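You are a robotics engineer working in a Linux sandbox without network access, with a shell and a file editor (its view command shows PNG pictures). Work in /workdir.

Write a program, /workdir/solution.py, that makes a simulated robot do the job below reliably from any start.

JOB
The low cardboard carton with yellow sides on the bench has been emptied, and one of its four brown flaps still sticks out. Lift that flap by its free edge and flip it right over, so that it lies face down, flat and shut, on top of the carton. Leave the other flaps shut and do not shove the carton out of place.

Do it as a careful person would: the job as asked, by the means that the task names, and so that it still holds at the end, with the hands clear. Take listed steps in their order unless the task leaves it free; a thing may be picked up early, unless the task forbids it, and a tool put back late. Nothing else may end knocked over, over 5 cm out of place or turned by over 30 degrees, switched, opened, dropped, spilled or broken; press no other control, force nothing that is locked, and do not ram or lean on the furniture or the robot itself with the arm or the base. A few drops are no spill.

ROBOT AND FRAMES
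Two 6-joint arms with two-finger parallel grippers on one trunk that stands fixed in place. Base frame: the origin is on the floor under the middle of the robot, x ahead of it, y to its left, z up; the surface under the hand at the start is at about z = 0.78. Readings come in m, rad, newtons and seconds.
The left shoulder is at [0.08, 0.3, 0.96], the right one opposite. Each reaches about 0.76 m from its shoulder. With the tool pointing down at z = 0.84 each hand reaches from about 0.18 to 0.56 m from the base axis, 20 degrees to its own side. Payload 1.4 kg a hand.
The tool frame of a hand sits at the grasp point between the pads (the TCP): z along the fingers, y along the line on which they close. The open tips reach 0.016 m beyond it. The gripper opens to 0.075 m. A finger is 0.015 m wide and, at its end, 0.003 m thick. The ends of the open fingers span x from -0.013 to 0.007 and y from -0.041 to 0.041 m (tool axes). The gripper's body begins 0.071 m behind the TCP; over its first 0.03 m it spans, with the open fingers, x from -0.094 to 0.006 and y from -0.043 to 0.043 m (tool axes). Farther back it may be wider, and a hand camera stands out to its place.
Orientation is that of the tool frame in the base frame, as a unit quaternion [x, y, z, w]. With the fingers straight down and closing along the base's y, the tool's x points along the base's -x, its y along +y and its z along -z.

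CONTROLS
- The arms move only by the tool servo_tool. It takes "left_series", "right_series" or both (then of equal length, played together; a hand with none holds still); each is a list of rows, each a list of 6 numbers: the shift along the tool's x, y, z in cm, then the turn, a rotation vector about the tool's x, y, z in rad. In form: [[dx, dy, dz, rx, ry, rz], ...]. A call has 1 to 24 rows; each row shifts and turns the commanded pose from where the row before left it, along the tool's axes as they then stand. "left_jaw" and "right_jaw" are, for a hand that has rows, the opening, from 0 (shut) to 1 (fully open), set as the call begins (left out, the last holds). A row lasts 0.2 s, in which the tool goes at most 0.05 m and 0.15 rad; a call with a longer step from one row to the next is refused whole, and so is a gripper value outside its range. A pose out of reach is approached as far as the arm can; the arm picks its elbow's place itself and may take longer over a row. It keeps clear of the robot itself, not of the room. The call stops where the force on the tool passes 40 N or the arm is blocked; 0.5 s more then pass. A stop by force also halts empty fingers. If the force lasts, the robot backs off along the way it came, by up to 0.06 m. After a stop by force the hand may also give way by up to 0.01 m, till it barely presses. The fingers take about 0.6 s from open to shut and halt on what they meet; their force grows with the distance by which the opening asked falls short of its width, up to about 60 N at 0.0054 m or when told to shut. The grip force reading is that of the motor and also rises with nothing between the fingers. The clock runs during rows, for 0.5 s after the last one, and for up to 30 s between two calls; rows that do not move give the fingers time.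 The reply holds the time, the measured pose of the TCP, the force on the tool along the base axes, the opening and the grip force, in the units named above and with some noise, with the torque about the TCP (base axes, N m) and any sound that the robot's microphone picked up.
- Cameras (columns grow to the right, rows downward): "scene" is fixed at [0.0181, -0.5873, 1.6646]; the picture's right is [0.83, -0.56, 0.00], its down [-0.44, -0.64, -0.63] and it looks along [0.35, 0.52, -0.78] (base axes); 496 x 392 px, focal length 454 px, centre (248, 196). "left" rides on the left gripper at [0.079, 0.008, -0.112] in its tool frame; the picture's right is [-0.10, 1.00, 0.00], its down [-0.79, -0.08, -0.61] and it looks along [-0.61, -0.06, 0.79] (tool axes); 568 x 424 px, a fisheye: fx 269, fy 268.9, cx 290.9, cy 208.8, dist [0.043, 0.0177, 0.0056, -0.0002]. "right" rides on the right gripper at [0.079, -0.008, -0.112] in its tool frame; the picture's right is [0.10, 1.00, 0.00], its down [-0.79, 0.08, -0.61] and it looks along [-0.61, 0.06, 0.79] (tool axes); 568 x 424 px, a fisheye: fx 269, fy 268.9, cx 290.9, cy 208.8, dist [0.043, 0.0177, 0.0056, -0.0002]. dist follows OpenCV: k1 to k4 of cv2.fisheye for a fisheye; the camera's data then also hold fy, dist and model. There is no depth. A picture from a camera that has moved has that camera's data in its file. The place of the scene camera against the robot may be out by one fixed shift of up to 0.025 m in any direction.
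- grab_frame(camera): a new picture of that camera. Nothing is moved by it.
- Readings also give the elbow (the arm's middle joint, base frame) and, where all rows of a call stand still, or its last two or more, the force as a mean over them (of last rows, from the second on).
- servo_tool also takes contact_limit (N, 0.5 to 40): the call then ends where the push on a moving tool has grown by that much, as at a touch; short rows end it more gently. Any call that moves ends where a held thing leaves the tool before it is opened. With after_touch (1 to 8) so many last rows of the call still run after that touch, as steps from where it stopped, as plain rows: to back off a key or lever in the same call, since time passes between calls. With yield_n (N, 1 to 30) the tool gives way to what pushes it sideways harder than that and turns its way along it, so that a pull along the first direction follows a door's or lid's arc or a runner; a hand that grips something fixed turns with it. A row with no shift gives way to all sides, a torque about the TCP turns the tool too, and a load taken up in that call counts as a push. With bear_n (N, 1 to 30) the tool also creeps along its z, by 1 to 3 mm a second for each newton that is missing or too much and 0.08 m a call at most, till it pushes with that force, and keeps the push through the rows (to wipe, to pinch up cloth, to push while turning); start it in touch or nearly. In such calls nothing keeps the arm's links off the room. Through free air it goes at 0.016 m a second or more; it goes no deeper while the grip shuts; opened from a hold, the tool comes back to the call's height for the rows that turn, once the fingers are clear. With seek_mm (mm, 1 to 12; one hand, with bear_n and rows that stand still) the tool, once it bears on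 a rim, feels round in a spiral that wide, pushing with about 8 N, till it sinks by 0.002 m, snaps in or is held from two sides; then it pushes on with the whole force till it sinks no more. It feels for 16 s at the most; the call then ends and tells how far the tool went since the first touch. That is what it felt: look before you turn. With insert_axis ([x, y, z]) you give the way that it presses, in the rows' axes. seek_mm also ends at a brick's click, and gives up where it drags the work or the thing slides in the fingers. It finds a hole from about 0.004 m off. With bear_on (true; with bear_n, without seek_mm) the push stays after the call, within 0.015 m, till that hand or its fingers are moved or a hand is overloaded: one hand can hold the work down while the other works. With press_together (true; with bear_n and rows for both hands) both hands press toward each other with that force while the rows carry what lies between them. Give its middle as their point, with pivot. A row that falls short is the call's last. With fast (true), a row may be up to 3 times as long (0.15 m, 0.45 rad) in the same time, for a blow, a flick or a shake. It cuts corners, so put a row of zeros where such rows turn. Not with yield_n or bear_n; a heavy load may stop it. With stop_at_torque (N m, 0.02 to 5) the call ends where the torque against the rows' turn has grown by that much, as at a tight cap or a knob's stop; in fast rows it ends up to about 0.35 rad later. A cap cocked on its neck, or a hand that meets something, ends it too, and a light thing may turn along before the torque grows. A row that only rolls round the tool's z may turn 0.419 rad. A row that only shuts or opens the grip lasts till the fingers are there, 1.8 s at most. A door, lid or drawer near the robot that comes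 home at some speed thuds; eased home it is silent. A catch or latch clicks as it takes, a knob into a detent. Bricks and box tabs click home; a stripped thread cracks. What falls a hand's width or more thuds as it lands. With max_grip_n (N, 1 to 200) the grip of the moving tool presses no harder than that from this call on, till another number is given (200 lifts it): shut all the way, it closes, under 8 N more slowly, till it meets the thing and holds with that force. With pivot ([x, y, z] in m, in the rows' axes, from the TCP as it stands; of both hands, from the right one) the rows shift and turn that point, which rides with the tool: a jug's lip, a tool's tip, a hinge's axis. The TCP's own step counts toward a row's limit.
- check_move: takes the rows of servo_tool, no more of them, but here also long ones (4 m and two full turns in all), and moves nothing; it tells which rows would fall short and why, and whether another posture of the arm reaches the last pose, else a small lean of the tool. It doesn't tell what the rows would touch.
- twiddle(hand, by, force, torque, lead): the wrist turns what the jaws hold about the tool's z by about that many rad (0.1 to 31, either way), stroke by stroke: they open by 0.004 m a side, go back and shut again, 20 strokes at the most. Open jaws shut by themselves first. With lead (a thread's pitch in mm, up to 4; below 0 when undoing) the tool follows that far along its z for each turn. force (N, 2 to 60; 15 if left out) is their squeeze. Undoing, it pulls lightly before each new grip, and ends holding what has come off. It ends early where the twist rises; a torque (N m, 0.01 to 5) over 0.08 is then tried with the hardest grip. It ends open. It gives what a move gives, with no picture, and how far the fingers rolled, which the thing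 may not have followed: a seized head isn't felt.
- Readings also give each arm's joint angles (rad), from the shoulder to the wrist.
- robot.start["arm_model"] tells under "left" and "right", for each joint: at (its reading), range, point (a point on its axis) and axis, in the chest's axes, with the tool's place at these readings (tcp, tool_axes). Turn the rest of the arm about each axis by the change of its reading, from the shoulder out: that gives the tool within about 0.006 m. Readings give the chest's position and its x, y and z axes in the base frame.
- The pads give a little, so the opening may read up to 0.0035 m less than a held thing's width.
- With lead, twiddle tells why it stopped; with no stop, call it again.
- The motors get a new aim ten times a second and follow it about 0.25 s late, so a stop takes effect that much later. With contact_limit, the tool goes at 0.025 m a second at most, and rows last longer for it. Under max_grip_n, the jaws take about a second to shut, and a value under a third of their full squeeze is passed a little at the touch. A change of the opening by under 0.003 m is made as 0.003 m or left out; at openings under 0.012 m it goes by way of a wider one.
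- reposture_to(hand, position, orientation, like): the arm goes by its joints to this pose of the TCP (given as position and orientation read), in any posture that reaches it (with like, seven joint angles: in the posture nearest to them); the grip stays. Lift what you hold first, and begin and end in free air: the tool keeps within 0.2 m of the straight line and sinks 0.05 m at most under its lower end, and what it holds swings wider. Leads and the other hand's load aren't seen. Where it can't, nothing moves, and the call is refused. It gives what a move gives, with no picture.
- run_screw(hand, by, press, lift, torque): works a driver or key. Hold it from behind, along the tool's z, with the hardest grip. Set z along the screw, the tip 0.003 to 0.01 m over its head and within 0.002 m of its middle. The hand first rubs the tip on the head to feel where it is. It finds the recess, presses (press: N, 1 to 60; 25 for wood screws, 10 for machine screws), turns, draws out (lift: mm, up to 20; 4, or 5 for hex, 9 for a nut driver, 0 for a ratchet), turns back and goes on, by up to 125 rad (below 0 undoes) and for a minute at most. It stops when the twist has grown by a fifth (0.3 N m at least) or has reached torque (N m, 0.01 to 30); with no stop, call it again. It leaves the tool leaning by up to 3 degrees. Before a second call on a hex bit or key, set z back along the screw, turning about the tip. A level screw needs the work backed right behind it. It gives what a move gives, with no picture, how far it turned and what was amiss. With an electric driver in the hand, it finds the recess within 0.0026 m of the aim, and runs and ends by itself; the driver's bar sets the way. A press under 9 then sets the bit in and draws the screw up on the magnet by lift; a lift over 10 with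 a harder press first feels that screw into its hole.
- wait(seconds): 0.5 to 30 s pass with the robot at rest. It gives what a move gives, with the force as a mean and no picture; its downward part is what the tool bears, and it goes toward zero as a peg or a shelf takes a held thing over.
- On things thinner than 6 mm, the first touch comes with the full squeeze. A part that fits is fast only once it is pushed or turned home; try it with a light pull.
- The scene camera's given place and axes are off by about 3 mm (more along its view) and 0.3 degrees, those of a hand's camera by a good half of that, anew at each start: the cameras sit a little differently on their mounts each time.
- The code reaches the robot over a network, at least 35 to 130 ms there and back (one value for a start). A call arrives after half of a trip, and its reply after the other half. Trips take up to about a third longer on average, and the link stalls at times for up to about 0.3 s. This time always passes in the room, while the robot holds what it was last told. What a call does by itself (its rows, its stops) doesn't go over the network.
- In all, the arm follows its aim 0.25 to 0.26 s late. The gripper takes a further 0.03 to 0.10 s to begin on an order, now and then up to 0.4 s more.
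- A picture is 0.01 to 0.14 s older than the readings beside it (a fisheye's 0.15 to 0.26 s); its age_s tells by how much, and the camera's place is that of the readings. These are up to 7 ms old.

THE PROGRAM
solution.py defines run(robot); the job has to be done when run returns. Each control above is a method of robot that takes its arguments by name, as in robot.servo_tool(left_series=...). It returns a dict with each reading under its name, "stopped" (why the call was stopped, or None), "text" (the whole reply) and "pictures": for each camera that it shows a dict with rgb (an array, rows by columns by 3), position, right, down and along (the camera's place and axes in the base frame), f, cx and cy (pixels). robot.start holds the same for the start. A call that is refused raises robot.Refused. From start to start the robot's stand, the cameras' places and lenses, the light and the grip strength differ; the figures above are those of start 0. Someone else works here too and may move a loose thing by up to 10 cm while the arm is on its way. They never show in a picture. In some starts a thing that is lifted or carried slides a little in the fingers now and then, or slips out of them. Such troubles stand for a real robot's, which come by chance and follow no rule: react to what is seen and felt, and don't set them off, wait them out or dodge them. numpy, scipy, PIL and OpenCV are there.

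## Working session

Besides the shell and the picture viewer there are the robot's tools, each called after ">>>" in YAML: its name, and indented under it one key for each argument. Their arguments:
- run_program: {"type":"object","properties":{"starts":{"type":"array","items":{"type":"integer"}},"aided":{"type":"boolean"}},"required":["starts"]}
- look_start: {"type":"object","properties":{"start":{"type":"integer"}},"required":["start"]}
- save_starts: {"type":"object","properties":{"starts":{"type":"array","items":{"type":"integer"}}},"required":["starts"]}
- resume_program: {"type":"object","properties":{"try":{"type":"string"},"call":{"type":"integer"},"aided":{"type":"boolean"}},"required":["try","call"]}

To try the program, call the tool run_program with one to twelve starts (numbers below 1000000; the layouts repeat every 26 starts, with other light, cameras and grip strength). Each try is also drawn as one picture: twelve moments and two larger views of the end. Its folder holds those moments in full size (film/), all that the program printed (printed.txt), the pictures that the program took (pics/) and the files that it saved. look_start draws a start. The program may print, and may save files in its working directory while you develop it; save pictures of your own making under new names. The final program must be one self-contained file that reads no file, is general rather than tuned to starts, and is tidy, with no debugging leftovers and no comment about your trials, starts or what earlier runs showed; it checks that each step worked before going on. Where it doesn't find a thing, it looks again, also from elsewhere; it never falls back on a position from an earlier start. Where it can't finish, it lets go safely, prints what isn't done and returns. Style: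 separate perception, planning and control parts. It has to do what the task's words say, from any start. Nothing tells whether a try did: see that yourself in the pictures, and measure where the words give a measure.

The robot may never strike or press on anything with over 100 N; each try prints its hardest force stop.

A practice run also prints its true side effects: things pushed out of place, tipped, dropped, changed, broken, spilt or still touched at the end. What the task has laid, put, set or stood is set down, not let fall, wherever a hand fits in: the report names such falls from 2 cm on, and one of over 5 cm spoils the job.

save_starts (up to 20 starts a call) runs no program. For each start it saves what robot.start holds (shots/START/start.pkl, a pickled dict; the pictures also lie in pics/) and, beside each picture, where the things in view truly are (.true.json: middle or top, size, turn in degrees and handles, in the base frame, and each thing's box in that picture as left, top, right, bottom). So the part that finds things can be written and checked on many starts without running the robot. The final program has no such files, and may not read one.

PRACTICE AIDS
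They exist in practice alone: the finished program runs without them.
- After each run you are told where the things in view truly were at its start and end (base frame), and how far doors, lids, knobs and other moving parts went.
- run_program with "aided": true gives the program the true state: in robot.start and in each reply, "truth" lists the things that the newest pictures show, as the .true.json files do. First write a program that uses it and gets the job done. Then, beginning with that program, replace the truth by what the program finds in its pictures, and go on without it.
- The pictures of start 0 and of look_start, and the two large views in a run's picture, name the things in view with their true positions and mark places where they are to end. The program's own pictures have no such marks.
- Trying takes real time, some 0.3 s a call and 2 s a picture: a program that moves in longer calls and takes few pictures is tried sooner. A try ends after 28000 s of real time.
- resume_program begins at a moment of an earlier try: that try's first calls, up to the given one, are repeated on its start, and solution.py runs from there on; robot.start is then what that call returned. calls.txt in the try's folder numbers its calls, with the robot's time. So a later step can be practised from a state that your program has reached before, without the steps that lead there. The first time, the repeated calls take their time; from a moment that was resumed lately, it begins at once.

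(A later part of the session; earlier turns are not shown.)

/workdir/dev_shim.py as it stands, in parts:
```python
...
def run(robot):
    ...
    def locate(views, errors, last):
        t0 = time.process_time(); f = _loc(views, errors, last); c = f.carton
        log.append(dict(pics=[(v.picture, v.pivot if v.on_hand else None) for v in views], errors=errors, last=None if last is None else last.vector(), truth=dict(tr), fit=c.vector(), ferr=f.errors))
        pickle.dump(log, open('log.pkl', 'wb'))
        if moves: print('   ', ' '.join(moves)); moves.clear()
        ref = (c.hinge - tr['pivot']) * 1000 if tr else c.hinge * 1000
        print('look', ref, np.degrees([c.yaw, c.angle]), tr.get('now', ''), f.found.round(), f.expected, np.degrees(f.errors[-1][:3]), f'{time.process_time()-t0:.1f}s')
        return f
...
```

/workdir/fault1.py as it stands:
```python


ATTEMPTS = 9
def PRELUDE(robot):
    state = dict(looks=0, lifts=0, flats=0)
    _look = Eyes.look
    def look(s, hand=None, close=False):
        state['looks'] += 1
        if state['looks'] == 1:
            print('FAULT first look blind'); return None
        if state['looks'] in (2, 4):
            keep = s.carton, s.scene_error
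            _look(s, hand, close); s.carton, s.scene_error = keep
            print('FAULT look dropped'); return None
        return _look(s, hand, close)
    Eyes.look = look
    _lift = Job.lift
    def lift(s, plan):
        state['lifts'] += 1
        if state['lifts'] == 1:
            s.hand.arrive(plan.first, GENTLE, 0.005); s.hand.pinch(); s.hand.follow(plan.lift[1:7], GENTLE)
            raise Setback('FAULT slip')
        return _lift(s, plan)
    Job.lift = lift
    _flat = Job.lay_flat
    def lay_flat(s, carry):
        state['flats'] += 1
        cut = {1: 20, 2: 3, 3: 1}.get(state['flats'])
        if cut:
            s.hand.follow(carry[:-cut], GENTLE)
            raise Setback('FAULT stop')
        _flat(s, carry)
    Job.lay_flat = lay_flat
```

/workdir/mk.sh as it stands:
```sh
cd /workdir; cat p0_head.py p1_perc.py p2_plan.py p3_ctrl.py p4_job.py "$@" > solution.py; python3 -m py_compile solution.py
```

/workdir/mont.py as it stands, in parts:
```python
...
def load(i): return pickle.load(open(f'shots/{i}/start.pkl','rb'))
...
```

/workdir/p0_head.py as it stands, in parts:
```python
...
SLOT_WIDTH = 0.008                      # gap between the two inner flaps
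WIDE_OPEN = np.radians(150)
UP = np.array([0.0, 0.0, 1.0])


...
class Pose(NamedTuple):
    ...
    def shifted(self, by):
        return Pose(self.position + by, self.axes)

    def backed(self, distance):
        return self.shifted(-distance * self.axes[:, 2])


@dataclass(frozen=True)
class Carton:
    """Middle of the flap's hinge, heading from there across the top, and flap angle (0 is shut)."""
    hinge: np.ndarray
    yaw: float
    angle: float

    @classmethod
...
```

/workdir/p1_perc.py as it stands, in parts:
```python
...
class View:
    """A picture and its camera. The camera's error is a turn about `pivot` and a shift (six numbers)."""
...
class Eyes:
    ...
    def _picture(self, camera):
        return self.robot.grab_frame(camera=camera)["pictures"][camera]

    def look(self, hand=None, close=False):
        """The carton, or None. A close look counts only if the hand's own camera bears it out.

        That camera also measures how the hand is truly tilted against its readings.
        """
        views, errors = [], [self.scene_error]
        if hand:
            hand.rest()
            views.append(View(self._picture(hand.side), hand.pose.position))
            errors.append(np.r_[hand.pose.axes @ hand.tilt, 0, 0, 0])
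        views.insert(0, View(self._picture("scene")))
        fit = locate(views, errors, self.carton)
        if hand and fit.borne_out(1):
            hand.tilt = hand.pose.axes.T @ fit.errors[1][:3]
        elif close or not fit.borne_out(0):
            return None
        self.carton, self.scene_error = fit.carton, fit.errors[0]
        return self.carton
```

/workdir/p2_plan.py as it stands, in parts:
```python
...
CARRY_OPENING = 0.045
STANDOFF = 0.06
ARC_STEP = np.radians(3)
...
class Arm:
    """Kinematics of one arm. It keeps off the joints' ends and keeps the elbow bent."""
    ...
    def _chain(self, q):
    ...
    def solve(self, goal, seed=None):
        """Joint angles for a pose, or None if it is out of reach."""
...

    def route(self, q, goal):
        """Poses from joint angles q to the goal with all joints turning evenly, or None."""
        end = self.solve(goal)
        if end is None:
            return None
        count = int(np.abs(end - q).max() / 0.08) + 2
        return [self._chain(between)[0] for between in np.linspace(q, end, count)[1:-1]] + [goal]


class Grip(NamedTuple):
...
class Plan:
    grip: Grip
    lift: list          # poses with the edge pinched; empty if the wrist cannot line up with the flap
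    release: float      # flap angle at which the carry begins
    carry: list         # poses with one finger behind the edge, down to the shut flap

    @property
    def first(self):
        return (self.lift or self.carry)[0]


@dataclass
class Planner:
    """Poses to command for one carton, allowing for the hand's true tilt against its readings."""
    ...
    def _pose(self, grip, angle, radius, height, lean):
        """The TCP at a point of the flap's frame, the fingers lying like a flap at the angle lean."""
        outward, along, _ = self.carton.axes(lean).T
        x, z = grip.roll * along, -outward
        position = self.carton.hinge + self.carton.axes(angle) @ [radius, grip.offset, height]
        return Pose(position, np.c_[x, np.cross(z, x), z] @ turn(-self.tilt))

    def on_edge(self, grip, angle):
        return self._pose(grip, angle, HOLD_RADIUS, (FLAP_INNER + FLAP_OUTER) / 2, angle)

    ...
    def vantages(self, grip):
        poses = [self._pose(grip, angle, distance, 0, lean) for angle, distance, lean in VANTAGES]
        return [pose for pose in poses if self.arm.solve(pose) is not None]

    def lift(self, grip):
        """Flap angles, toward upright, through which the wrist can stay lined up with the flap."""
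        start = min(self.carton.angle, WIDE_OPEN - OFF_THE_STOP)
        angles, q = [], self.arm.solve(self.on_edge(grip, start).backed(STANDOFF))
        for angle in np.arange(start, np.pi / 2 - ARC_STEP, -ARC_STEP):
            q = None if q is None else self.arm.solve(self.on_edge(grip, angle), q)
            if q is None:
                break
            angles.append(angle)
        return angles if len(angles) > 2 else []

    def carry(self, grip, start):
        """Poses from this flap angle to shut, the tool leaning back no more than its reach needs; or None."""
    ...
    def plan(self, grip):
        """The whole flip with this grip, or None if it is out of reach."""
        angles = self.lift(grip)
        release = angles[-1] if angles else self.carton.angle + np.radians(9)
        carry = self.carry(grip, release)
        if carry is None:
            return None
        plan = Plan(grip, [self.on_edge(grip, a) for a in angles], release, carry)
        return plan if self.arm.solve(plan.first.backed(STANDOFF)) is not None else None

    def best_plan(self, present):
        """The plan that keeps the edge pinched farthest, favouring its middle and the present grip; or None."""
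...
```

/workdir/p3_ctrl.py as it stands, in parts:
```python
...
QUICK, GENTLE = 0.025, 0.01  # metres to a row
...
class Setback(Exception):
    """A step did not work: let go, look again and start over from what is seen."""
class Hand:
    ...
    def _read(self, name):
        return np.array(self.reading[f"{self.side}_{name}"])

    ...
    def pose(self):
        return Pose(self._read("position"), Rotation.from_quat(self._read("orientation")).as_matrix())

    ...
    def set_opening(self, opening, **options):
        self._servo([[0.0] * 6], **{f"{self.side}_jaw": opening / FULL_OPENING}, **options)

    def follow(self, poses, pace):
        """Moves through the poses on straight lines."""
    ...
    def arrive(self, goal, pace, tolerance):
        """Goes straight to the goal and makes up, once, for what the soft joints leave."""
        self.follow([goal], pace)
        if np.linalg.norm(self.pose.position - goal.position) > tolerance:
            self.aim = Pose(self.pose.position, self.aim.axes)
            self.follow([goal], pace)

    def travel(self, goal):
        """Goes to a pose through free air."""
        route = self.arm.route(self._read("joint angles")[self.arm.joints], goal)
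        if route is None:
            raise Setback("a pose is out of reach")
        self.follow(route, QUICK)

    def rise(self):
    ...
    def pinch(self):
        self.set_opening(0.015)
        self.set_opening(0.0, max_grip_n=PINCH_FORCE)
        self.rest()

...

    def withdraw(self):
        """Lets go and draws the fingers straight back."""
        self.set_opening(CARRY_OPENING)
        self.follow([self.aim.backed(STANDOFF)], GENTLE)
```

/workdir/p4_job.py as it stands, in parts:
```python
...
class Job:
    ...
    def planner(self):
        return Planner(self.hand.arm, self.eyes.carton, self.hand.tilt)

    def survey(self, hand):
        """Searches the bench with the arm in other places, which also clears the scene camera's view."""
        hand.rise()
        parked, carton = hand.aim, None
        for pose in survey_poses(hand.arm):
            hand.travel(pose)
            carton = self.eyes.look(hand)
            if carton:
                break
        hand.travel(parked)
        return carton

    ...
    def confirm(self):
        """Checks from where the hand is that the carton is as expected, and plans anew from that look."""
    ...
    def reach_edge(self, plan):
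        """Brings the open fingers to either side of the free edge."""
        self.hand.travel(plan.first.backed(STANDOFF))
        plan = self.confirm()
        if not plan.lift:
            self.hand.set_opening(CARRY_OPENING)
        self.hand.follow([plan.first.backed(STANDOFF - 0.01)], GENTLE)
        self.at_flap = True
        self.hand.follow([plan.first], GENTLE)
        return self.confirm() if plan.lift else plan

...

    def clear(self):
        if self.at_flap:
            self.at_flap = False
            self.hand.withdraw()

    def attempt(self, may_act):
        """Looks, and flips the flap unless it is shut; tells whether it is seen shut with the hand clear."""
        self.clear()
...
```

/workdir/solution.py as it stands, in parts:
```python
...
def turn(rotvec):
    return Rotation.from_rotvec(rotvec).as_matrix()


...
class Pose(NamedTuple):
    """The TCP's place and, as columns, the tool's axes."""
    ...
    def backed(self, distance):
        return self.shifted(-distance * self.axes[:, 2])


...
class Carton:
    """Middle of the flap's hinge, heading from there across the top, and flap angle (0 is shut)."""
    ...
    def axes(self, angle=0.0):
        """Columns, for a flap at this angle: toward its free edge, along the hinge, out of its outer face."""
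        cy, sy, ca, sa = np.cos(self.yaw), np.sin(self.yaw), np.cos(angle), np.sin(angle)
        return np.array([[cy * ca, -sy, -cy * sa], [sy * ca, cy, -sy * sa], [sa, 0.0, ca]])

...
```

```bash
cd /workdir && python3 - <<'EOF'
def sub(f, a, b):
    s = open(f).read()
    assert s.count(a) == 1, (f, a, s.count(a))
    open(f, 'w').write(s.replace(a, b))

sub('p2_plan.py', '''    def route(self, q, goal):
        """Poses from joint angles q to the goal with all joints turning evenly, or None."""
        end = self.solve(goal)
        if end is None:
            return None
        count = int(np.abs(end - q).max() / 0.08) + 2
        return [self._chain(between)[0] for between in np.linspace(q, end, count)[1:-1]] + [goal]
''', '''    def reaches(self, pose):
        return self.solve(pose) is not None

    def sweep(self, start, end):
        """Poses from one set of joint angles to another, all joints turning evenly."""
        count = int(np.abs(end - start).max() / 0.08) + 2
        return [self._chain(q)[0] for q in np.linspace(start, end, count)[1:]]
''')
sub('p2_plan.py', '''    grip: Grip
    lift: list ''', '''    grip: Grip
    standoff: Pose      # just short of the free edge
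    lift: list ''')
sub('p2_plan.py', '''        return [pose for pose in poses if self.arm.solve(pose) is not None]
''', '''        return list(filter(self.arm.reaches, poses))

    def standoff(self, pose):
        """The pose drawn straight back, leaning back no more than its reach needs; or None."""
        position, along = pose.backed(STANDOFF).position, self.carton.axes()[:, 1]
        leaned = (Pose(position, turn(-extra * along) @ pose.axes) for extra in np.radians(range(0, 31, 3)))
        return next(filter(self.arm.reaches, leaned), None)
''')
sub('p2_plan.py', '''        angles, q = [], self.arm.solve(self.on_edge(grip, start).backed(STANDOFF))
        for angle in np.arange(start, np.pi / 2 - ARC_STEP, -ARC_STEP):
            q = None if q is None else self.arm.solve(self.on_edge(grip, angle), q)
''', '''        angles, q = [], None
        for angle in np.arange(start, np.pi / 2 - ARC_STEP, -ARC_STEP):
            q = self.arm.solve(self.on_edge(grip, angle), q)
''')
sub('p2_plan.py', '''        carry = self.carry(grip, release)
        if carry is None:
            return None
        plan = Plan(grip, [self.on_edge(grip, a) for a in angles], release, carry)
        return plan if self.arm.solve(plan.first.backed(STANDOFF)) is not None else None
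''', '''        lift, carry = [self.on_edge(grip, a) for a in angles], self.carry(grip, release)
        standoff = carry and self.standoff((lift or carry)[0])
        return Plan(grip, standoff, lift, release, carry) if standoff else None
''')

sub('p3_ctrl.py', '''    @property
    def holds_card(self):''', '''    @property
    def joint_angles(self):
        return self._read("joint angles")[self.arm.joints]

    @property
    def holds_card(self):''')
sub('p3_ctrl.py', '''    def travel(self, goal):
        """Goes to a pose through free air."""
        route = self.arm.route(self._read("joint angles")[self.arm.joints], goal)
        if route is None:
            raise Setback("a pose is out of reach")
        self.follow(route, QUICK)
''', '''    def swing_to(self, joint_angles):
        self.follow(self.arm.sweep(self.joint_angles, joint_angles), QUICK)

    def travel(self, goal):
        """Goes to a pose through free air."""
        joint_angles = self.arm.solve(goal)
        if joint_angles is None:
            raise Setback("a pose is out of reach")
        self.swing_to(joint_angles)
''')
sub('p3_ctrl.py', '''
    def withdraw(self):
        """Lets go and draws the fingers straight back."""
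        self.set_opening(CARRY_OPENING)
        self.follow([self.aim.backed(STANDOFF)], GENTLE)
''', '')
sub('p4_job.py', "parked, carton = hand.aim, None", "parked, carton = hand.joint_angles, None")
sub('p4_job.py', "hand.travel(parked)", "hand.swing_to(parked)")
sub('p4_job.py', '''        self.hand.travel(plan.first.backed(STANDOFF))
        plan = self.confirm()
        if not plan.lift:
            self.hand.set_opening(CARRY_OPENING)
        self.hand.follow([plan.first.backed(STANDOFF - 0.01)], GENTLE)
        self.at_flap = True
        self.hand.follow([plan.first], GENTLE)
''', '''        self.hand.travel(plan.standoff)
        plan = self.confirm()
        if not plan.lift:
            self.hand.set_opening(CARRY_OPENING)
        self.at_flap = True
        self.hand.follow([plan.standoff, plan.first], GENTLE)
''')
sub('p4_job.py', '''    def clear(self):
        if self.at_flap:
            self.at_flap = False
            self.hand.withdraw()
''', '''    def clear(self):
        """Lets go of the flap and draws the fingers back from it."""
        if self.at_flap:
            self.at_flap = False
            self.hand.set_opening(CARRY_OPENING)
            self.hand.follow([self.planner().standoff(self.hand.aim) or self.hand.aim.backed(STANDOFF)], GENTLE)
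''')
EOF
sh mk.sh && cat > t_plan.py <<'EOF'
import pickle, time, numpy as np
from solution import *
for s, hx in [(0, .479), (3, .479), (2, .529), (1, .579)]:
    st = pickle.load(open(f'shots/{s}/start.pkl', 'rb'))
    arm = Arm(st, 'right')
    for tilt in [np.zeros(3), np.radians([4, -3, 2]), np.radians([-4, 3, -2])]:
        out = []
        for a in [150, 135, 120, 110, 100, 90, 75, 55, 35, 15, 4]:
            pl = Planner(arm, Carton(np.array([hx, -.14, .906]), 0, np.radians(a)), tilt)
            p = pl.best_plan(None)
            both = [pl.plan(Grip(r, 0)) is not None for r in (1, -1)]
            out.append(f"{a}:" + (f"{p.grip.roll:+d}/{p.grip.offset}/{len(p.lift)}" if p else 'NONE') + ''.join('y' if b else 'n' for b in both))
        print(s, ' '.join(out))
EOF
python3 t_plan.py
```

```text
0 150:+1/0/17yy 135:+1/0/13yy 120:+1/0/8yy 110:+1/0/5yy 100:+1/0/0yy 90:+1/0/0yy 75:+1/0/0yy 55:+1/0/0yy 35:+1/0/0yy 15:+1/0/0yy 4:+1/0/0yy
0 150:+1/0/18yy 135:+1/0/14yy 120:+1/0/9yy 110:+1/0/6yy 100:+1/0/3yy 90:+1/0/0yy 75:+1/0/0yy 55:+1/0/0yy 35:+1/0/0yy 15:+1/0/0yy 4:+1/0/0yy
0 150:-1/0/17yy 135:-1/0/13yy 120:-1/0/8yy 110:-1/0/5yy 100:+1/0/0yy 90:+1/0/0yy 75:+1/0/0yy 55:+1/0/0yy 35:+1/0/0yy 15:+1/0/0yy 4:+1/0/0yy
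3 150:+1/0/17yy 135:+1/0/13yy 120:+1/0/8yy 110:+1/0/5yy 100:+1/0/0yy 90:+1/0/0yy 75:+1/0/0yy 55:+1/0/0yy 35:+1/0/0yy 15:+1/0/0yy 4:+1/0/0yy
3 150:+1/0/18yy 135:+1/0/14yy 120:+1/0/9yy 110:+1/0/6yy 100:+1/0/3yy 90:+1/0/0yy 75:+1/0/0yy 55:+1/0/0yy 35:+1/0/0yy 15:+1/0/0yy 4:+1/0/0yy
3 150:-1/0/17yy 135:-1/0/13yy 120:-1/0/8yy 110:-1/0/5yy 100:+1/0/0yy 90:+1/0/0yy 75:+1/0/0yy 55:+1/0/0yy 35:+1/0/0yy 15:+1/0/0yy 4:+1/0/0yy
2 150:+1/0/15yy 135:+1/0/12yy 120:+1/0/7yy 110:+1/0/3yy 100:+1/0/0yy 90:+1/0/0yy 75:+1/0/0yy 55:+1/0/0yy 35:+1/0/0yy 15:+1/0/0yy 4:+1/0/0yy
2 150:+1/0/17yy 135:+1/0/13yy 120:+1/0/8yy 110:+1/0/5yy 100:+1/0/0yy 90:+1/0/0yy 75:+1/0/0yy 55:+1/0/0yy 35:+1/0/0yy 15:+1/0/0yy 4:+1/0/0yy
2 150:-1/0/16yy 135:-1/0/12yy 120:-1/0/7yy 110:-1/0/4yy 100:+1/0/0yy 90:+1/0/0yy 75:+1/0/0yy 55:+1/0/0yy 35:+1/0/0yy 15:+1/0/0yy 4:+1/0/0yy
1 150:+1/0/14yy 135:+1/0/10yy 120:+1/0/5yy 110:+1/0/0yy 100:+1/0/0yy 90:+1/0/0yy 75:+1/0/0yy 55:+1/0/0yy 35:+1/0/0yy 15:+1/0/0yy 4:+1/0/0yy
1 150:+1/0/15yy 135:+1/0/11yy 120:+1/0/6yy 110:+1/0/3yy 100:+1/0/0yy 90:+1/0/0yy 75:+1/0/0yy 55:+1/0/0yy 35:+1/0/0yy 15:+1/0/0yy 4:+1/0/0yy
1 150:-1/0/14yy 135:-1/0/10yy 120:-1/0/5yy 110:+1/0/0yy 100:+1/0/0yy 90:+1/0/0yy 75:+1/0/0yy 55:+1/0/0yy 35:+1/0/0yy 15:+1/0/0yy 4:+1/0/0yy
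```

```bash
cd /workdir && sed -i "s/print('look', ref/print('L', ref/" dev_shim.py && sh mk.sh dev_shim.py fault1.py && echo ok
```

```text
ok
```

>>> run_program:
  starts: [3,7]
  aided: true

```text
start 3: the program ran to its end; ended at 143 s after 95 calls; force stops 0; side effects: none; picture: runs/010_start3/film.png
truly, at the start (base frame, m): right carton flap middle [0.423, -0.14, 0.935], turned to 150.3 degrees (shut 0.0, open 150.0); receiver aerial middle [0.329, -0.537, 0.906], turned -180.0 degrees; case lid middle [0.363, -0.547, 0.894], turned to -0.0 degrees (shut 0.0, open 105.0); dipole aerial middle [0.336, -0.621, 0.908], turned 180.0 degrees; lipo battery middle [0.336, 0.269, 0.804], turned 78.0 degrees; battery lead middle [0.344, 0.329, 0.793]; balance socket middle [0.297, 0.314, 0.784], turned 150.0 degrees; battery plug middle [0.349, 0.351, 0.786], turned 21.0 degrees; balance lead middle [0.304, 0.389, 0.784]; grey carrying case middle [0.372, -0.55, 0.824], turned 164.0 degrees; balance plug middle [0.257, 0.412, 0.785], turned 166.0 degrees; cutting mat middle [0.431, 0.328, 0.781], turned 180.0 degrees; tape measure middle [0.311, -0.31, 0.795], turned -170.0 degrees; flux tub lid middle [0.29, 0.488, 0.802], turned 180.0 degrees; tape roll middle [0.355, 0.471, 0.788], turned -180.0 degrees; flux tub middle [0.29, 0.488, 0.792], turned -180.0 degrees
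truly, at the end (base frame, m): right carton flap middle [0.537, -0.137, 0.909], turned to -0.0 degrees (shut 0.0, open 150.0); lipo battery middle [0.336, 0.269, 0.804], turned 78.0 degrees; battery lead middle [0.344, 0.329, 0.793]; balance socket middle [0.297, 0.314, 0.784], turned 150.0 degrees; battery plug middle [0.349, 0.351, 0.786], turned 21.0 degrees; balance lead middle [0.304, 0.389, 0.784]; balance plug middle [0.257, 0.412, 0.785], turned 166.0 degrees; cutting mat middle [0.431, 0.328, 0.781], turned 180.0 degrees; flux tub lid middle [0.29, 0.488, 0.802], turned 180.0 degrees; tape roll middle [0.355, 0.471, 0.788], turned -180.0 degrees; flux tub middle [0.29, 0.488, 0.792], turned -180.0 degrees; rear carton flap middle [0.604, -0.205, 0.904], turned to -0.0 degrees (shut 0.0, open 150.0); front carton flap middle [0.606, -0.072, 0.904], turned to -0.0 degrees (shut 0.0, open 150.0); antistatic bag middle [0.331, 0.09, 0.786], turned 180.0 degrees; three-way socket wrench middle [0.339, -0.134, 0.788], turned 112.0 degrees; servo lead middle [0.373, -0.147, 0.782]
truly, parts that move: right carton flap turns from 0 (shut) to 150 (open) degrees: 150.3 at the start, -0 to 150.3 on the way, -0 at the end; case lid turns from 0 (shut) to 105 (open) degrees: -0 at the start, -0 to -0 on the way, -0 at the end; rear carton flap turns from 0 (shut) to 150 (open) degrees: -0 at the start, -0 to -0 on the way, -0 at the end; front carton flap turns from 0 (shut) to 150 (open) degrees: -0 at the start, -0 to -0 on the way, -0 at the end; left carton flap turns from 0 (shut) to 150 (open) degrees: -0 at the start, -0 to -0 on the way, -0 at the end
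FAULT first look blind
    150@
L [3.5 2.6 7.8] [ -0.2 149.6] 150.3 [146. 188.] [148. 192.] [-0.8  2.7 -1.9] 0.6s
FAULT look dropped
    150@[0 0 0]
L [-0.3  4.   9.9] [ -0.3 149.5] 150.3 [146. 104.] [148. 109.] [-2.8  1.8 -2. ] 0.6s
plan Grip(roll=1, offset=0) 16 101 0.5s
    150@[0 0 0] 150@[0 0 0] 150@[0 0 0] 150@[0 0 0] 150@[0 0 0]
L [-2.   4.4  6. ] [ -0.1 148.1] 150.3 [146. 182.] [148. 187.] [-2.2  2.1 -1.8] 1.3s
FAULT look dropped
Setback: the hand's camera does not show the carton.
L [-4.1 -9.3  5.7] [ -0.2 148.1] 150.3 [160.] [179.] [ 0.1 -0.   0. ] 0.5s
plan Grip(roll=1, offset=0) 17 98 0.6s
    150@[0 0 0] 150@[0 0 0]
L [-2.5  4.2  8.6] [ -0.1 148.3] 150.3 [146. 174.] [148. 193.] [-1.9  2.1 -2.2] 1.2s
plan Grip(roll=1, offset=0) 17 98 0.5s
    150@[0 0 0]
L [-4.9  6.7 10.2] [ -0.1 148.1] 150.3 [146. 209.] [148. 236.] [-2.2  1.6 -1.9] 1.3s
    150@[0 0 0]
L [-2.9  5.4  9.6] [ -0.2 149. ] 150.3 [143. 186.] [148. 236.] [-1.5  2.2 -1.8] 1.3s
Setback: FAULT slip.
    150@[0 0 0] 150@[0 0 0] 147@[0 0 0] 129@[-3  0  0] 129@[-3  0  0] 129@[-3  0  0] 129@[-3  0  0] 129@[-3  0  0]
L [-0.5  5.5  9.6] [ -0.4 127.2] 128.8 [176. 225.] [180. 254.] [-1.9  1.6 -2. ] 1.3s
plan Grip(roll=1, offset=0) 11 97 0.6s
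    129@[-3  0  0]
L [0.2 5.5 9. ] [ -0.5 128.5] 128.8 [176. 246.] [180. 256.] [-2.1  1.7 -1.8] 1.2s
    129@[-3  0  0]
L [0.1 5.6 9.6] [ -0.4 128.5] 128.8 [172. 225.] [180. 252.] [-1.9  1.8 -1.8] 1.3s
    129@[-3  0  0] 129@[-3  0  0] 128@[-3  0  0] 99@[-4  4  2] 98@[-5  4  0]
L [1.1 3.8 4.7] [-1.1 97.8] 98.3 [160. 219.] [181. 257.] [-2.5  2.1 -1.4] 1.4s
Setback: FAULT stop.
    62@[-5  4  0] 62@[-5  4  0] 61@[-5  4  0] 61@[-5  4  0] 61@[-5  4  0]
L [-1.8  6.7  9.4] [-1.1 61.3] 61.4 [175. 154.] [181. 164.] [-1.8  1.7 -1.8] 1.5s
plan Grip(roll=1, offset=0) 0 70 0.6s
    61@[-5  4  0]
L [-0.2  2.6  5.9] [-1.  61.5] 61.4 [175. 184.] [181. 209.] [-2.1  2.4 -1.6] 1.4s
Setback: FAULT stop.
    61@[-5  4  0] 61@[-5  4  0] 3@[-5  4  0] 3@[-5  4  0] 3@[-5  4  0] 3@[-5  4  0] 3@[-5  4  0]
L [-2.1  4.   8.4] [-1.1  2.6] 2.8 [ 90. 171.] [ 94. 179.] [-2.1  1.9 -1.9] 1.3s
plan Grip(roll=1, offset=0) 0 12 0.1s
    3@[-5  4  0]
L [0.3 1.7 6.9] [-1.   3.2] 2.8 [ 82. 118.] [ 94. 151.] [-1.8  2.8 -1.8] 1.3s
Setback: FAULT stop.
    3@[-5  4  0] 3@[-5  4  0] -0@[-5  4  0] -0@[-5  4  0] -0@[-5  4  0] -0@[-5  4  0] -0@[-5  4  0]
L [-2.2  4.5  8.6] [-1.1 -0.1] -0.0 [ 89. 172.] [ 93. 179.] [-2.   1.9 -1.9] 1.2s
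Done: the flap lies shut (seen at -0.1 degrees).

start 7: the program ran to its end; ended at 133 s after 92 calls; force stops 0; side effects: none; picture: runs/010_start7/film.png
truly, at the start (base frame, m): right carton flap middle [0.523, -0.14, 0.935], turned to 150.3 degrees (shut 0.0, open 150.0); lipo battery middle [0.436, 0.269, 0.804], turned 78.0 degrees; balance socket middle [0.397, 0.314, 0.784], turned 150.0 degrees; battery lead middle [0.444, 0.329, 0.793]; battery strap middle [0.338, -0.254, 0.781], its own corners [[0.381, -0.273, 0.781], [0.306, -0.221, 0.781], [0.296, -0.233, 0.779], [0.371, -0.285, 0.781]], 100% lying open; battery plug middle [0.449, 0.351, 0.786], turned 21.0 degrees; balance lead middle [0.404, 0.389, 0.784]; tape measure middle [0.411, -0.31, 0.795], turned -170.0 degrees; balance plug middle [0.357, 0.412, 0.785], turned 166.0 degrees; cutting mat middle [0.531, 0.328, 0.781], turned 180.0 degrees; silver hex driver middle [0.462, -0.215, 0.79], turned -14.0 degrees; receiver lead middle [0.364, -0.148, 0.782]; rubber bung middle [0.479, -0.268, 0.784], turned -180.0 degrees; flux tub lid middle [0.39, 0.488, 0.802], turned 180.0 degrees; tape roll middle [0.455, 0.471, 0.788], turned -180.0 degrees; flux tub middle [0.39, 0.488, 0.792], turned -180.0 degrees
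truly, at the end (base frame, m): right carton flap middle [0.632, -0.139, 0.909], turned to -0.0 degrees (shut 0.0, open 150.0); lipo battery middle [0.436, 0.269, 0.804], turned 78.0 degrees; balance socket middle [0.397, 0.314, 0.784], turned 150.0 degrees; battery lead middle [0.444, 0.329, 0.793]; battery plug middle [0.449, 0.351, 0.786], turned 21.0 degrees; balance lead middle [0.404, 0.389, 0.784]; balance plug middle [0.357, 0.412, 0.785], turned 166.0 degrees; cutting mat middle [0.531, 0.328, 0.781], turned 180.0 degrees; flux tub lid middle [0.39, 0.488, 0.802], turned 180.0 degrees; tape roll middle [0.455, 0.471, 0.788], turned -180.0 degrees; flux tub middle [0.39, 0.488, 0.792], turned -180.0 degrees; antistatic bag middle [0.431, 0.09, 0.786], turned 180.0 degrees; abrasive paper middle [0.544, 0.11, 0.782], its own corners [[0.555, 0.052, 0.782], [0.579, 0.156, 0.782], [0.533, 0.167, 0.782], [0.509, 0.063, 0.782]], 100% lying open; antistatic bag middle [0.46, 0.047, 0.788], turned 180.0 degrees; screw bag middle [0.558, 0.54, 0.796], turned -180.0 degrees; rear carton flap middle [0.699, -0.206, 0.904], turned to -0.0 degrees (shut 0.0, open 150.0)
truly, parts that move: right carton flap turns from 0 (shut) to 150 (open) degrees: 150.3 at the start, -0 to 150.3 on the way, -0 at the end; front carton flap turns from 0 (shut) to 150 (open) degrees: -0 at the start, -0 to -0 on the way, -0 at the end; rear carton flap turns from 0 (shut) to 150 (open) degrees: -0 at the start, -0 to -0 on the way, -0 at the end; left carton flap turns from 0 (shut) to 150 (open) degrees: -0 at the start, -0 to -0 on the way, -0 at the end
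FAULT first look blind
    150@ 150@[0 0 0]
L [-2.2  6.1 11.5] [  0.1 148.6] 150.3 [278. 255.] [283. 272.] [-0.5  3.8  0.4] 0.7s
FAULT look dropped
    150@[0 0 0]
L [-4.1 11.4 13.3] [  0.  148.8] 150.3 [277. 137.] [283. 170.] [-2.4  2.6  0.3] 0.6s
plan Grip(roll=1, offset=0) 13 110 0.7s
    150@[0 0 0] 150@[0 0 0] 150@[0 0 0]
L [-3.5  5.9 13. ] [  0.  148.5] 150.3 [263. 180.] [283. 194.] [-1.2  3.7 -0.2] 1.3s
FAULT look dropped
    150@[0 0 0]
L [-5.   6.9 16. ] [  0.  148.6] 150.3 [265. 200.] [283. 210.] [-1.7  3.3  0. ] 1.3s
plan Grip(roll=1, offset=0) 14 107 0.7s
    150@[0 0 0]
L [-7.4  5.4 18.2] [  0.1 148.4] 150.3 [272. 209.] [283. 237.] [-1.8  3.5  0.3] 1.4s
    150@[0 0 0]
L [-6.4  6.1 18.1] [  0.1 149.8] 150.3 [262. 194.] [283. 234.] [-1.4  3.5  0.6] 1.4s
Setback: FAULT slip.
    150@[0 0 0] 150@[0 0 0] 147@[0 0 0] 128@[-6  1  0] 128@[-6  1  0] 128@[-6  1  0] 128@[-6  1  0] 128@[-6  1  0]
L [-3.   6.3 15.6] [ -0.4 126.7] 128.1 [287. 233.] [313. 243.] [-1.1  3.5  0. ] 1.3s
plan Grip(roll=1, offset=0) 8 106 0.7s
    128@[-6  1  0]
L [-2.   6.3 13.4] [ -0.4 127.5] 128.1 [267. 253.] [312. 258.] [-1.1  3.6  0.2] 1.3s
    128@[-6  1  0]
L [-1.8  5.8 14.4] [ -0.3 127.7] 128.1 [252. 230.] [312. 254.] [-0.9  3.6  0.2] 1.4s
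    128@[-6  1  0] 128@[-6  1  0] 128@[-6  1  0] 108@[-8  2  3] 108@[-10   2   0]
L [ 3.1  6.4 10.9] [ -0.9 108.1] 107.6 [249. 229.] [312. 256.] [-0.6  3.3 -0.3] 1.5s
Setback: FAULT stop.
    57@[-10   2   0] 57@[-10   2   0] 57@[-10   2   0] 57@[-10   2   0] 57@[-10   2   0]
L [-3.4  8.  15. ] [-1.  56.6] 56.8 [235. 164.] [245. 170.] [-1.   3.6  0. ] 1.4s
plan Grip(roll=1, offset=0) 0 66 0.8s
    57@[-10   2   0]
L [-0.9  5.9 13.6] [-0.9 56.7] 56.8 [206. 152.] [245. 168.] [-0.6  3.7 -0.1] 1.5s
Setback: FAULT stop.
    57@[-10   2   0] 57@[-10   2   0] 13@[-10   2   0] 13@[-10   2   0] 6@[-10   2   0] 6@[-10   2   0] 6@[-10   2   0]
L [-3.7  6.7 13.9] [-0.9  5.8] 6.0 [220. 146.] [226. 148.] [-1.   3.7 -0. ] 1.5s
plan Grip(roll=1, offset=0) 0 15 0.4s
    6@[-10   2   0]
L [-1.6  4.1 13.4] [-0.9  6.3] 6.0 [187. 122.] [226. 150.] [-0.6  4.1 -0.3] 1.4s
Setback: FAULT stop.
    6@[-10   2   0] 6@[-10   2   0] 6@[-10   2   0] 6@[-10   2   0] -0@[-10   2   0] -0@[-10   2   0] -0@[-10   2   0]
L [-3.7  7.6 14.7] [-0.9 -0.3] -0.0 [225. 176.] [229. 180.] [-1.   3.6  0.1] 1.4s
Done: the flap lies shut (seen at -0.3 degrees).
```

```bash
cd /workdir && cat > var.py <<'EOF'


PINCH_FORCE = 3
def PRELUDE(robot):
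    def lift(self, plan):
        self.hand.arrive(plan.first, GENTLE, 0.005)
        self.hand.pinch()
        c = self.eyes.carton
        def rep():
            h = self.hand; d = c.axes().T @ (h.pose.position - c.hinge)
            z = -(h.pose.axes @ turn(h.tilt))[:, 2]
            print(f"  r {np.hypot(d[0], d[2])*1000:.1f} pos {np.degrees(np.arctan2(d[2], d[0])):.1f} lean {np.degrees(np.arctan2(z[2], z[0])):.1f} y {d[1]*1000:.1f} w {h._read('gripper_width')} f {h._read('gripper_force')}")
        rep()
        for k in range(1, len(plan.lift), 4):
            self.hand.follow(plan.lift[k:k+4], GENTLE); rep()
        self.eyes.carton = replace(self.eyes.carton, angle=plan.release)
        self.hand.set_opening(CARRY_OPENING)
        self.confirm()
        return self.planner().carry(self.grip, plan.release) or plan.carry
    Job.lift = lift
EOF
sh mk.sh dev_shim.py var.py && echo ok
```

```text
ok
```

>>> run_program:
  starts: [7,3]
  aided: true

```text
start 7: the program ran to its end; ended at 53 s after 38 calls; force stops 0; side effects: none; picture: runs/011_start7/film.png
truly, at the start (base frame, m): right carton flap middle [0.523, -0.14, 0.935], turned to 150.3 degrees (shut 0.0, open 150.0); lipo battery middle [0.436, 0.269, 0.804], turned 78.0 degrees; balance socket middle [0.397, 0.314, 0.784], turned 150.0 degrees; battery lead middle [0.444, 0.329, 0.793]; battery strap middle [0.338, -0.254, 0.781], its own corners [[0.381, -0.273, 0.781], [0.306, -0.221, 0.781], [0.296, -0.233, 0.779], [0.371, -0.285, 0.781]], 100% lying open; battery plug middle [0.449, 0.351, 0.786], turned 21.0 degrees; balance lead middle [0.404, 0.389, 0.784]; tape measure middle [0.411, -0.31, 0.795], turned -170.0 degrees; balance plug middle [0.357, 0.412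, 0.785], turned 166.0 degrees; cutting mat middle [0.531, 0.328, 0.781], turned 180.0 degrees; silver hex driver middle [0.462, -0.215, 0.79], turned -14.0 degrees; receiver lead middle [0.364, -0.148, 0.782]; rubber bung middle [0.479, -0.268, 0.784], turned -180.0 degrees; flux tub lid middle [0.39, 0.488, 0.802], turned 180.0 degrees; tape roll middle [0.455, 0.471, 0.788], turned -180.0 degrees; flux tub middle [0.39, 0.488, 0.792], turned -180.0 degrees
truly, at the end (base frame, m): right carton flap middle [0.63, -0.14, 0.909], turned to -0.0 degrees (shut 0.0, open 150.0); lipo battery middle [0.436, 0.269, 0.804], turned 78.0 degrees; balance socket middle [0.397, 0.314, 0.784], turned 150.0 degrees; battery lead middle [0.444, 0.329, 0.793]; battery plug middle [0.449, 0.351, 0.786], turned 21.0 degrees; balance lead middle [0.404, 0.389, 0.784]; balance plug middle [0.357, 0.412, 0.785], turned 166.0 degrees; cutting mat middle [0.531, 0.328, 0.781], turned 180.0 degrees; flux tub lid middle [0.39, 0.488, 0.802], turned 180.0 degrees; tape roll middle [0.455, 0.471, 0.788], turned -180.0 degrees; flux tub middle [0.39, 0.488, 0.792], turned -180.0 degrees; antistatic bag middle [0.431, 0.09, 0.786], turned 180.0 degrees; abrasive paper middle [0.544, 0.11, 0.782], its own corners [[0.555, 0.052, 0.782], [0.579, 0.156, 0.782], [0.533, 0.167, 0.782], [0.509, 0.063, 0.782]], 100% lying open; antistatic bag middle [0.46, 0.047, 0.788], turned 180.0 degrees; screw bag middle [0.558, 0.54, 0.796], turned -180.0 degrees; rear carton flap middle [0.698, -0.208, 0.904], turned to -0.0 degrees (shut 0.0, open 150.0)
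truly, parts that move: right carton flap turns from 0 (shut) to 150 (open) degrees: 150.3 at the start, -0 to 150.3 on the way, -0 at the end; front carton flap turns from 0 (shut) to 150 (open) degrees: -0 at the start, -0 to -0 on the way, -0 at the end; rear carton flap turns from 0 (shut) to 150 (open) degrees: -0 at the start, -0 to -0 on the way, -0 at the end; left carton flap turns from 0 (shut) to 150 (open) degrees: -0 at the start, -0 to -0 on the way, -0 at the end
L [-5.3  8.3  6. ] [  0.1 148.5] 150.3 [267.] [283.] [-0.1  0.2 -0. ] 0.2s
plan Grip(roll=1, offset=0) 14 107 0.7s
    150@[0 0 0] 150@[0 0 0] 150@[0 0 0]
L [-3.1  5.9 12.2] [  0.1 148.6] 150.3 [259. 199.] [283. 215.] [-0.9  3.9 -0.1] 1.3s
plan Grip(roll=1, offset=0) 15 104 0.7s
    150@[0 0 0]
L [-8.2  6.5 15.7] [  0.1 149. ] 150.3 [271. 211.] [283. 237.] [-1.4  3.9  0. ] 1.2s
    150@[0 0 0]
L [-7.   5.2 16.6] [  0.1 149. ] 150.3 [269. 191.] [283. 235.] [-1.4  3.9  0.5] 1.3s
  r 116.6 pos 147.6 lean 146.3 y -0.8 w 0.0033 f 4.6
  r 115.6 pos 136.4 lean 134.6 y -0.6 w 0.0033 f 5.9
  r 114.8 pos 125.3 lean 122.4 y 0.2 w 0.0033 f 5.0
  r 113.5 pos 113.2 lean 109.9 y 0.4 w 0.0033 f 4.5
  r 115.3 pos 105.8 lean 104.5 y 1.2 w 0.0033 f 5.8
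    150@[0 0 0] 150@[0 0 0] 147@[0 0 0] 135@[-3  0  0] 123@[-7  0  0] 111@[-9  0  2] 104@[-11   1   0] 104@[-11   0   0]
L [ 1.9  6.4 10.5] [ -0.7 103.9] 103.9 [249. 234.] [308. 253.] [-0.6  3.5 -0.4] 1.3s
    40@[-11   0   0] 1@[-11   0   0] -0@[-11   0   0] -0@[-11   0   0] -0@[-11   0   0] -0@[-11   0   0] -0@[-11   0   0] -0@[-11   0   0]
L [-4.4  7.5 14.7] [-0.6 -0.3] -0.0 [225. 180.] [229. 184.] [-0.9  3.7 -0. ] 1.3s
Done: the flap lies shut (seen at -0.3 degrees).

start 3: the program ran to its end; ended at 55 s after 39 calls; force stops 0; side effects: none; picture: runs/011_start3/film.png
truly, at the start (base frame, m): right carton flap middle [0.423, -0.14, 0.935], turned to 150.3 degrees (shut 0.0, open 150.0); receiver aerial middle [0.329, -0.537, 0.906], turned -180.0 degrees; case lid middle [0.363, -0.547, 0.894], turned to -0.0 degrees (shut 0.0, open 105.0); dipole aerial middle [0.336, -0.621, 0.908], turned 180.0 degrees; lipo battery middle [0.336, 0.269, 0.804], turned 78.0 degrees; battery lead middle [0.344, 0.329, 0.793]; balance socket middle [0.297, 0.314, 0.784], turned 150.0 degrees; battery plug middle [0.349, 0.351, 0.786], turned 21.0 degrees; balance lead middle [0.304, 0.389, 0.784]; grey carrying case middle [0.372, -0.55, 0.824], turned 164.0 degrees; balance plug middle [0.257, 0.412, 0.785], turned 166.0 degrees; cutting mat middle [0.431, 0.328, 0.781], turned 180.0 degrees; tape measure middle [0.311, -0.31, 0.795], turned -170.0 degrees; flux tub lid middle [0.29, 0.488, 0.802], turned 180.0 degrees; tape roll middle [0.355, 0.471, 0.788], turned -180.0 degrees; flux tub middle [0.29, 0.488, 0.792], turned -180.0 degrees
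truly, at the end (base frame, m): right carton flap middle [0.534, -0.137, 0.909], turned to -0.0 degrees (shut 0.0, open 150.0); lipo battery middle [0.336, 0.269, 0.804], turned 78.0 degrees; battery lead middle [0.344, 0.329, 0.793]; balance socket middle [0.297, 0.314, 0.784], turned 150.0 degrees; battery plug middle [0.349, 0.351, 0.786], turned 21.0 degrees; balance lead middle [0.304, 0.389, 0.784]; balance plug middle [0.257, 0.412, 0.785], turned 166.0 degrees; cutting mat middle [0.431, 0.328, 0.781], turned 180.0 degrees; flux tub lid middle [0.29, 0.488, 0.802], turned 180.0 degrees; tape roll middle [0.355, 0.471, 0.788], turned -180.0 degrees; flux tub middle [0.29, 0.488, 0.792], turned -180.0 degrees; front carton flap middle [0.604, -0.071, 0.904], turned to -0.0 degrees (shut 0.0, open 150.0); rear carton flap middle [0.602, -0.205, 0.904], turned to -0.0 degrees (shut 0.0, open 150.0); antistatic bag middle [0.331, 0.09, 0.786], turned 180.0 degrees; three-way socket wrench middle [0.339, -0.134, 0.788], turned 112.0 degrees; servo lead middle [0.373, -0.147, 0.782]
truly, parts that move: right carton flap turns from 0 (shut) to 150 (open) degrees: 150.3 at the start, -0 to 150.3 on the way, -0 at the end; case lid turns from 0 (shut) to 105 (open) degrees: -0 at the start, -0 to -0 on the way, -0 at the end; rear carton flap turns from 0 (shut) to 150 (open) degrees: -0 at the start, -0 to -0 on the way, -0 at the end; front carton flap turns from 0 (shut) to 150 (open) degrees: -0 at the start, -0 to -0 on the way, -0 at the end; left carton flap turns from 0 (shut) to 150 (open) degrees: -0 at the start, -0 to -0 on the way, -0 at the end
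L [-9.1 -8.6  4.7] [ -0.1 148. ] 150.3 [146.] [148.] [ 0.1 -0.  -0. ] 0.2s
plan Grip(roll=1, offset=0) 17 98 0.5s
    150@[0 0 0] 150@[0 0 0] 150@[0 0 0]
L [-2.3  4.1  8.4] [ -0.1 148.3] 150.3 [146. 174.] [148. 189.] [-2.   1.9 -2.1] 1.3s
plan Grip(roll=1, offset=0) 17 98 0.5s
    150@[0 0 0]
L [-4.5  6.7 10.3] [ -0.1 148.2] 150.3 [146. 205.] [148. 237.] [-2.2  1.6 -1.9] 1.3s
    150@[0 0 0]
L [-2.9  6.3 11.6] [ -0.3 149.4] 150.3 [143. 189.] [148. 237.] [-1.9  1.8 -1.5] 1.1s
  r 115.6 pos 147.0 lean 145.5 y 0.7 w 0.0032 f 5.4
  r 115.0 pos 136.1 lean 133.5 y 1.3 w 0.0032 f 5.7
  r 114.4 pos 124.5 lean 121.4 y 1.3 w 0.0032 f 6.0
  r 115.6 pos 111.6 lean 109.6 y 2.3 w 0.0032 f 6.0
  r 116.5 pos 99.2 lean 97.7 y 3.3 w 0.0032 f 5.4
    150@[0 0 0] 150@[0 0 0] 147@[0 0 0] 145@[0 0 0] 134@[-2  0  0] 121@[-5  1  1] 111@[-4  2  5] 100@[-3  4  8] 98@[-7  4  0]
L [1.  3.9 4.9] [-1.1 97.5] 97.7 [157. 224.] [183. 255.] [-2.6  2.  -1.3] 1.2s
    30@[-7  4  0] -0@[-7  4  0] -0@[-7  4  0] -0@[-7  4  0] -0@[-7  4  0] -0@[-7  4  0] -0@[-7  4  0] -0@[-7  4  0]
L [-2.7  4.3  8.3] [-1.1 -0.1] -0.0 [ 90. 182.] [ 93. 192.] [-2.   1.9 -1.9] 1.1s
Done: the flap lies shut (seen at -0.1 degrees).
```

```bash
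cd /workdir && cat > t_lever.py <<'EOF'
import pickle, glob, numpy as np
from solution import *
np.set_printoptions(precision=1, suppress=True, linewidth=200)
st = pickle.load(open('shots/0/start.pkl', 'rb')); arm = Arm(st, 'right')
print('joint points to tcp', np.linalg.norm(arm.points - arm.tool.position, axis=1) * 1000)
camtool = np.array([[0.10, 1.0, 0], [-0.79, 0.08, -0.61], [-0.61, 0.06, 0.79]]).T
X, Y = [], []
for f in sorted(glob.glob('runs/0*/log.pkl')):
    if int(f[5:8]) < 7: continue
    xs, ys = [], []
    for e in pickle.load(open(f, 'rb')):
        if len(e['pics']) < 2 or not e['truth']: continue
        p, tcp = e['pics'][1]
        if tcp[2] > 1.15 and abs(e['truth']['now'] - 150) < 2 and tcp[0] < .37 and tcp[1] < -.16: continue
        R = np.array([p['right'], p['down'], p['along']]).T @ camtool.T
        ys.append(-(e['fit'][:3] - e['truth']['pivot']))
        xs.append(np.cross(e['ferr'][1][:3], R[:, 2]))
    xs, ys = np.array(xs), np.array(ys)
    print(f, len(xs), 'mean', ys.mean(0) * 1000, 'tilt arm', xs.mean(0) * 150, 'L', round(np.sum((xs - xs.mean(0)) * (ys - ys.mean(0))) / np.sum((xs - xs.mean(0)) ** 2), 3))
    X.append(xs - xs.mean(0)); Y.append(ys - ys.mean(0))
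X, Y = np.vstack(X), np.vstack(Y)
for L in (0, .05, .1, .15, .2, .25, .3): print(L, (Y - L * X).std(0) * 1000)
EOF
python3 t_lever.py
```

```text
joint points to tcp [265.8 231.9 285.5 244.2 184.3 138.2]
runs/007_start0/log.pkl 5 mean [-3.   0.9  5.5] tilt arm [ 5.  -2.3  4.2] L 0.131
runs/008_start1/log.pkl 5 mean [-0.  -3.9 -0.3] tilt arm [-1.1 -0.9 -1.1] L -0.069
runs/008_start2/log.pkl 5 mean [-3.1 -2.7  2.2] tilt arm [-0.6  5.7 -0.7] L -0.145
runs/008_start3/log.pkl 5 mean [ 2.  -4.2 -4.1] tilt arm [-2.1 -6.3 -1.7] L 0.079
runs/008_start4/log.pkl 5 mean [-6.4  3.6  3.4] tilt arm [ 2.9 -0.8  2.5] L 0.065
runs/009_start3/log.pkl 16 mean [ 1.3 -4.1 -4.5] tilt arm [-1.4 -6.4 -1.8] L 0.101
runs/009_start4/log.pkl 13 mean [-4.   4.5  4.2] tilt arm [ 2.9 -0.1  2.7] L -0.112
runs/010_start3/log.pkl 14 mean [ 1.3 -4.6 -8.3] tilt arm [-3.4 -6.9 -3.8] L 0.062
runs/010_start7/log.pkl 14 mean [  3.1  -6.6 -14.5] tilt arm [-6.4 -1.8 -6.6] L 0.2
runs/011_start3/log.pkl 5 mean [ 2.3 -5.1 -8.7] tilt arm [-3.2 -7.1 -3.3] L 0.204
runs/011_start7/log.pkl 5 mean [  4.1  -6.3 -13.9] tilt arm [-6.5 -1.6 -6.9] L 0.204
0 [2.2 1.2 2.1]
0.05 [2.1 1.2 2. ]
0.1 [2.  1.3 1.9]
0.15 [2.  1.4 1.9]
0.2 [2.1 1.5 2. ]
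0.25 [2.3 1.6 2.2]
0.3 [2.5 1.8 2.4]
```

```bash
cd /workdir && python3 - <<'EOF'
def sub(f, a, b):
    s = open(f).read()
    assert s.count(a) == 1, (f, a, s.count(a))
    open(f, 'w').write(s.replace(a, b))
sub('p0_head.py', '''WIDE_OPEN = np.radians(150)
''', '''WIDE_OPEN = np.radians(150)
WRIST_TO_TCP = 0.184
''')
sub('p0_head.py', '''        return self.shifted(-distance * self.axes[:, 2])
''', '''        return self.shifted(-distance * self.axes[:, 2])

    @property
    def wrist(self):
        return self.backed(WRIST_TO_TCP).position

    def tilted(self, rotvec):
        """This pose turned about the wrist by a rotation vector in the tool's axes."""
        return Pose(self.wrist, self.axes @ turn(rotvec)).backed(-WRIST_TO_TCP)
''')
sub('p1_perc.py', "View(self._picture(hand.side), hand.pose.position)", "View(self._picture(hand.side), hand.pose.wrist)")
sub('p2_plan.py', "return Pose(position, np.c_[x, np.cross(z, x), z] @ turn(-self.tilt))", "return Pose(position, np.c_[x, np.cross(z, x), z]).tilted(-self.tilt)")
EOF
sh mk.sh dev_shim.py && echo ok
```

```text
ok
```

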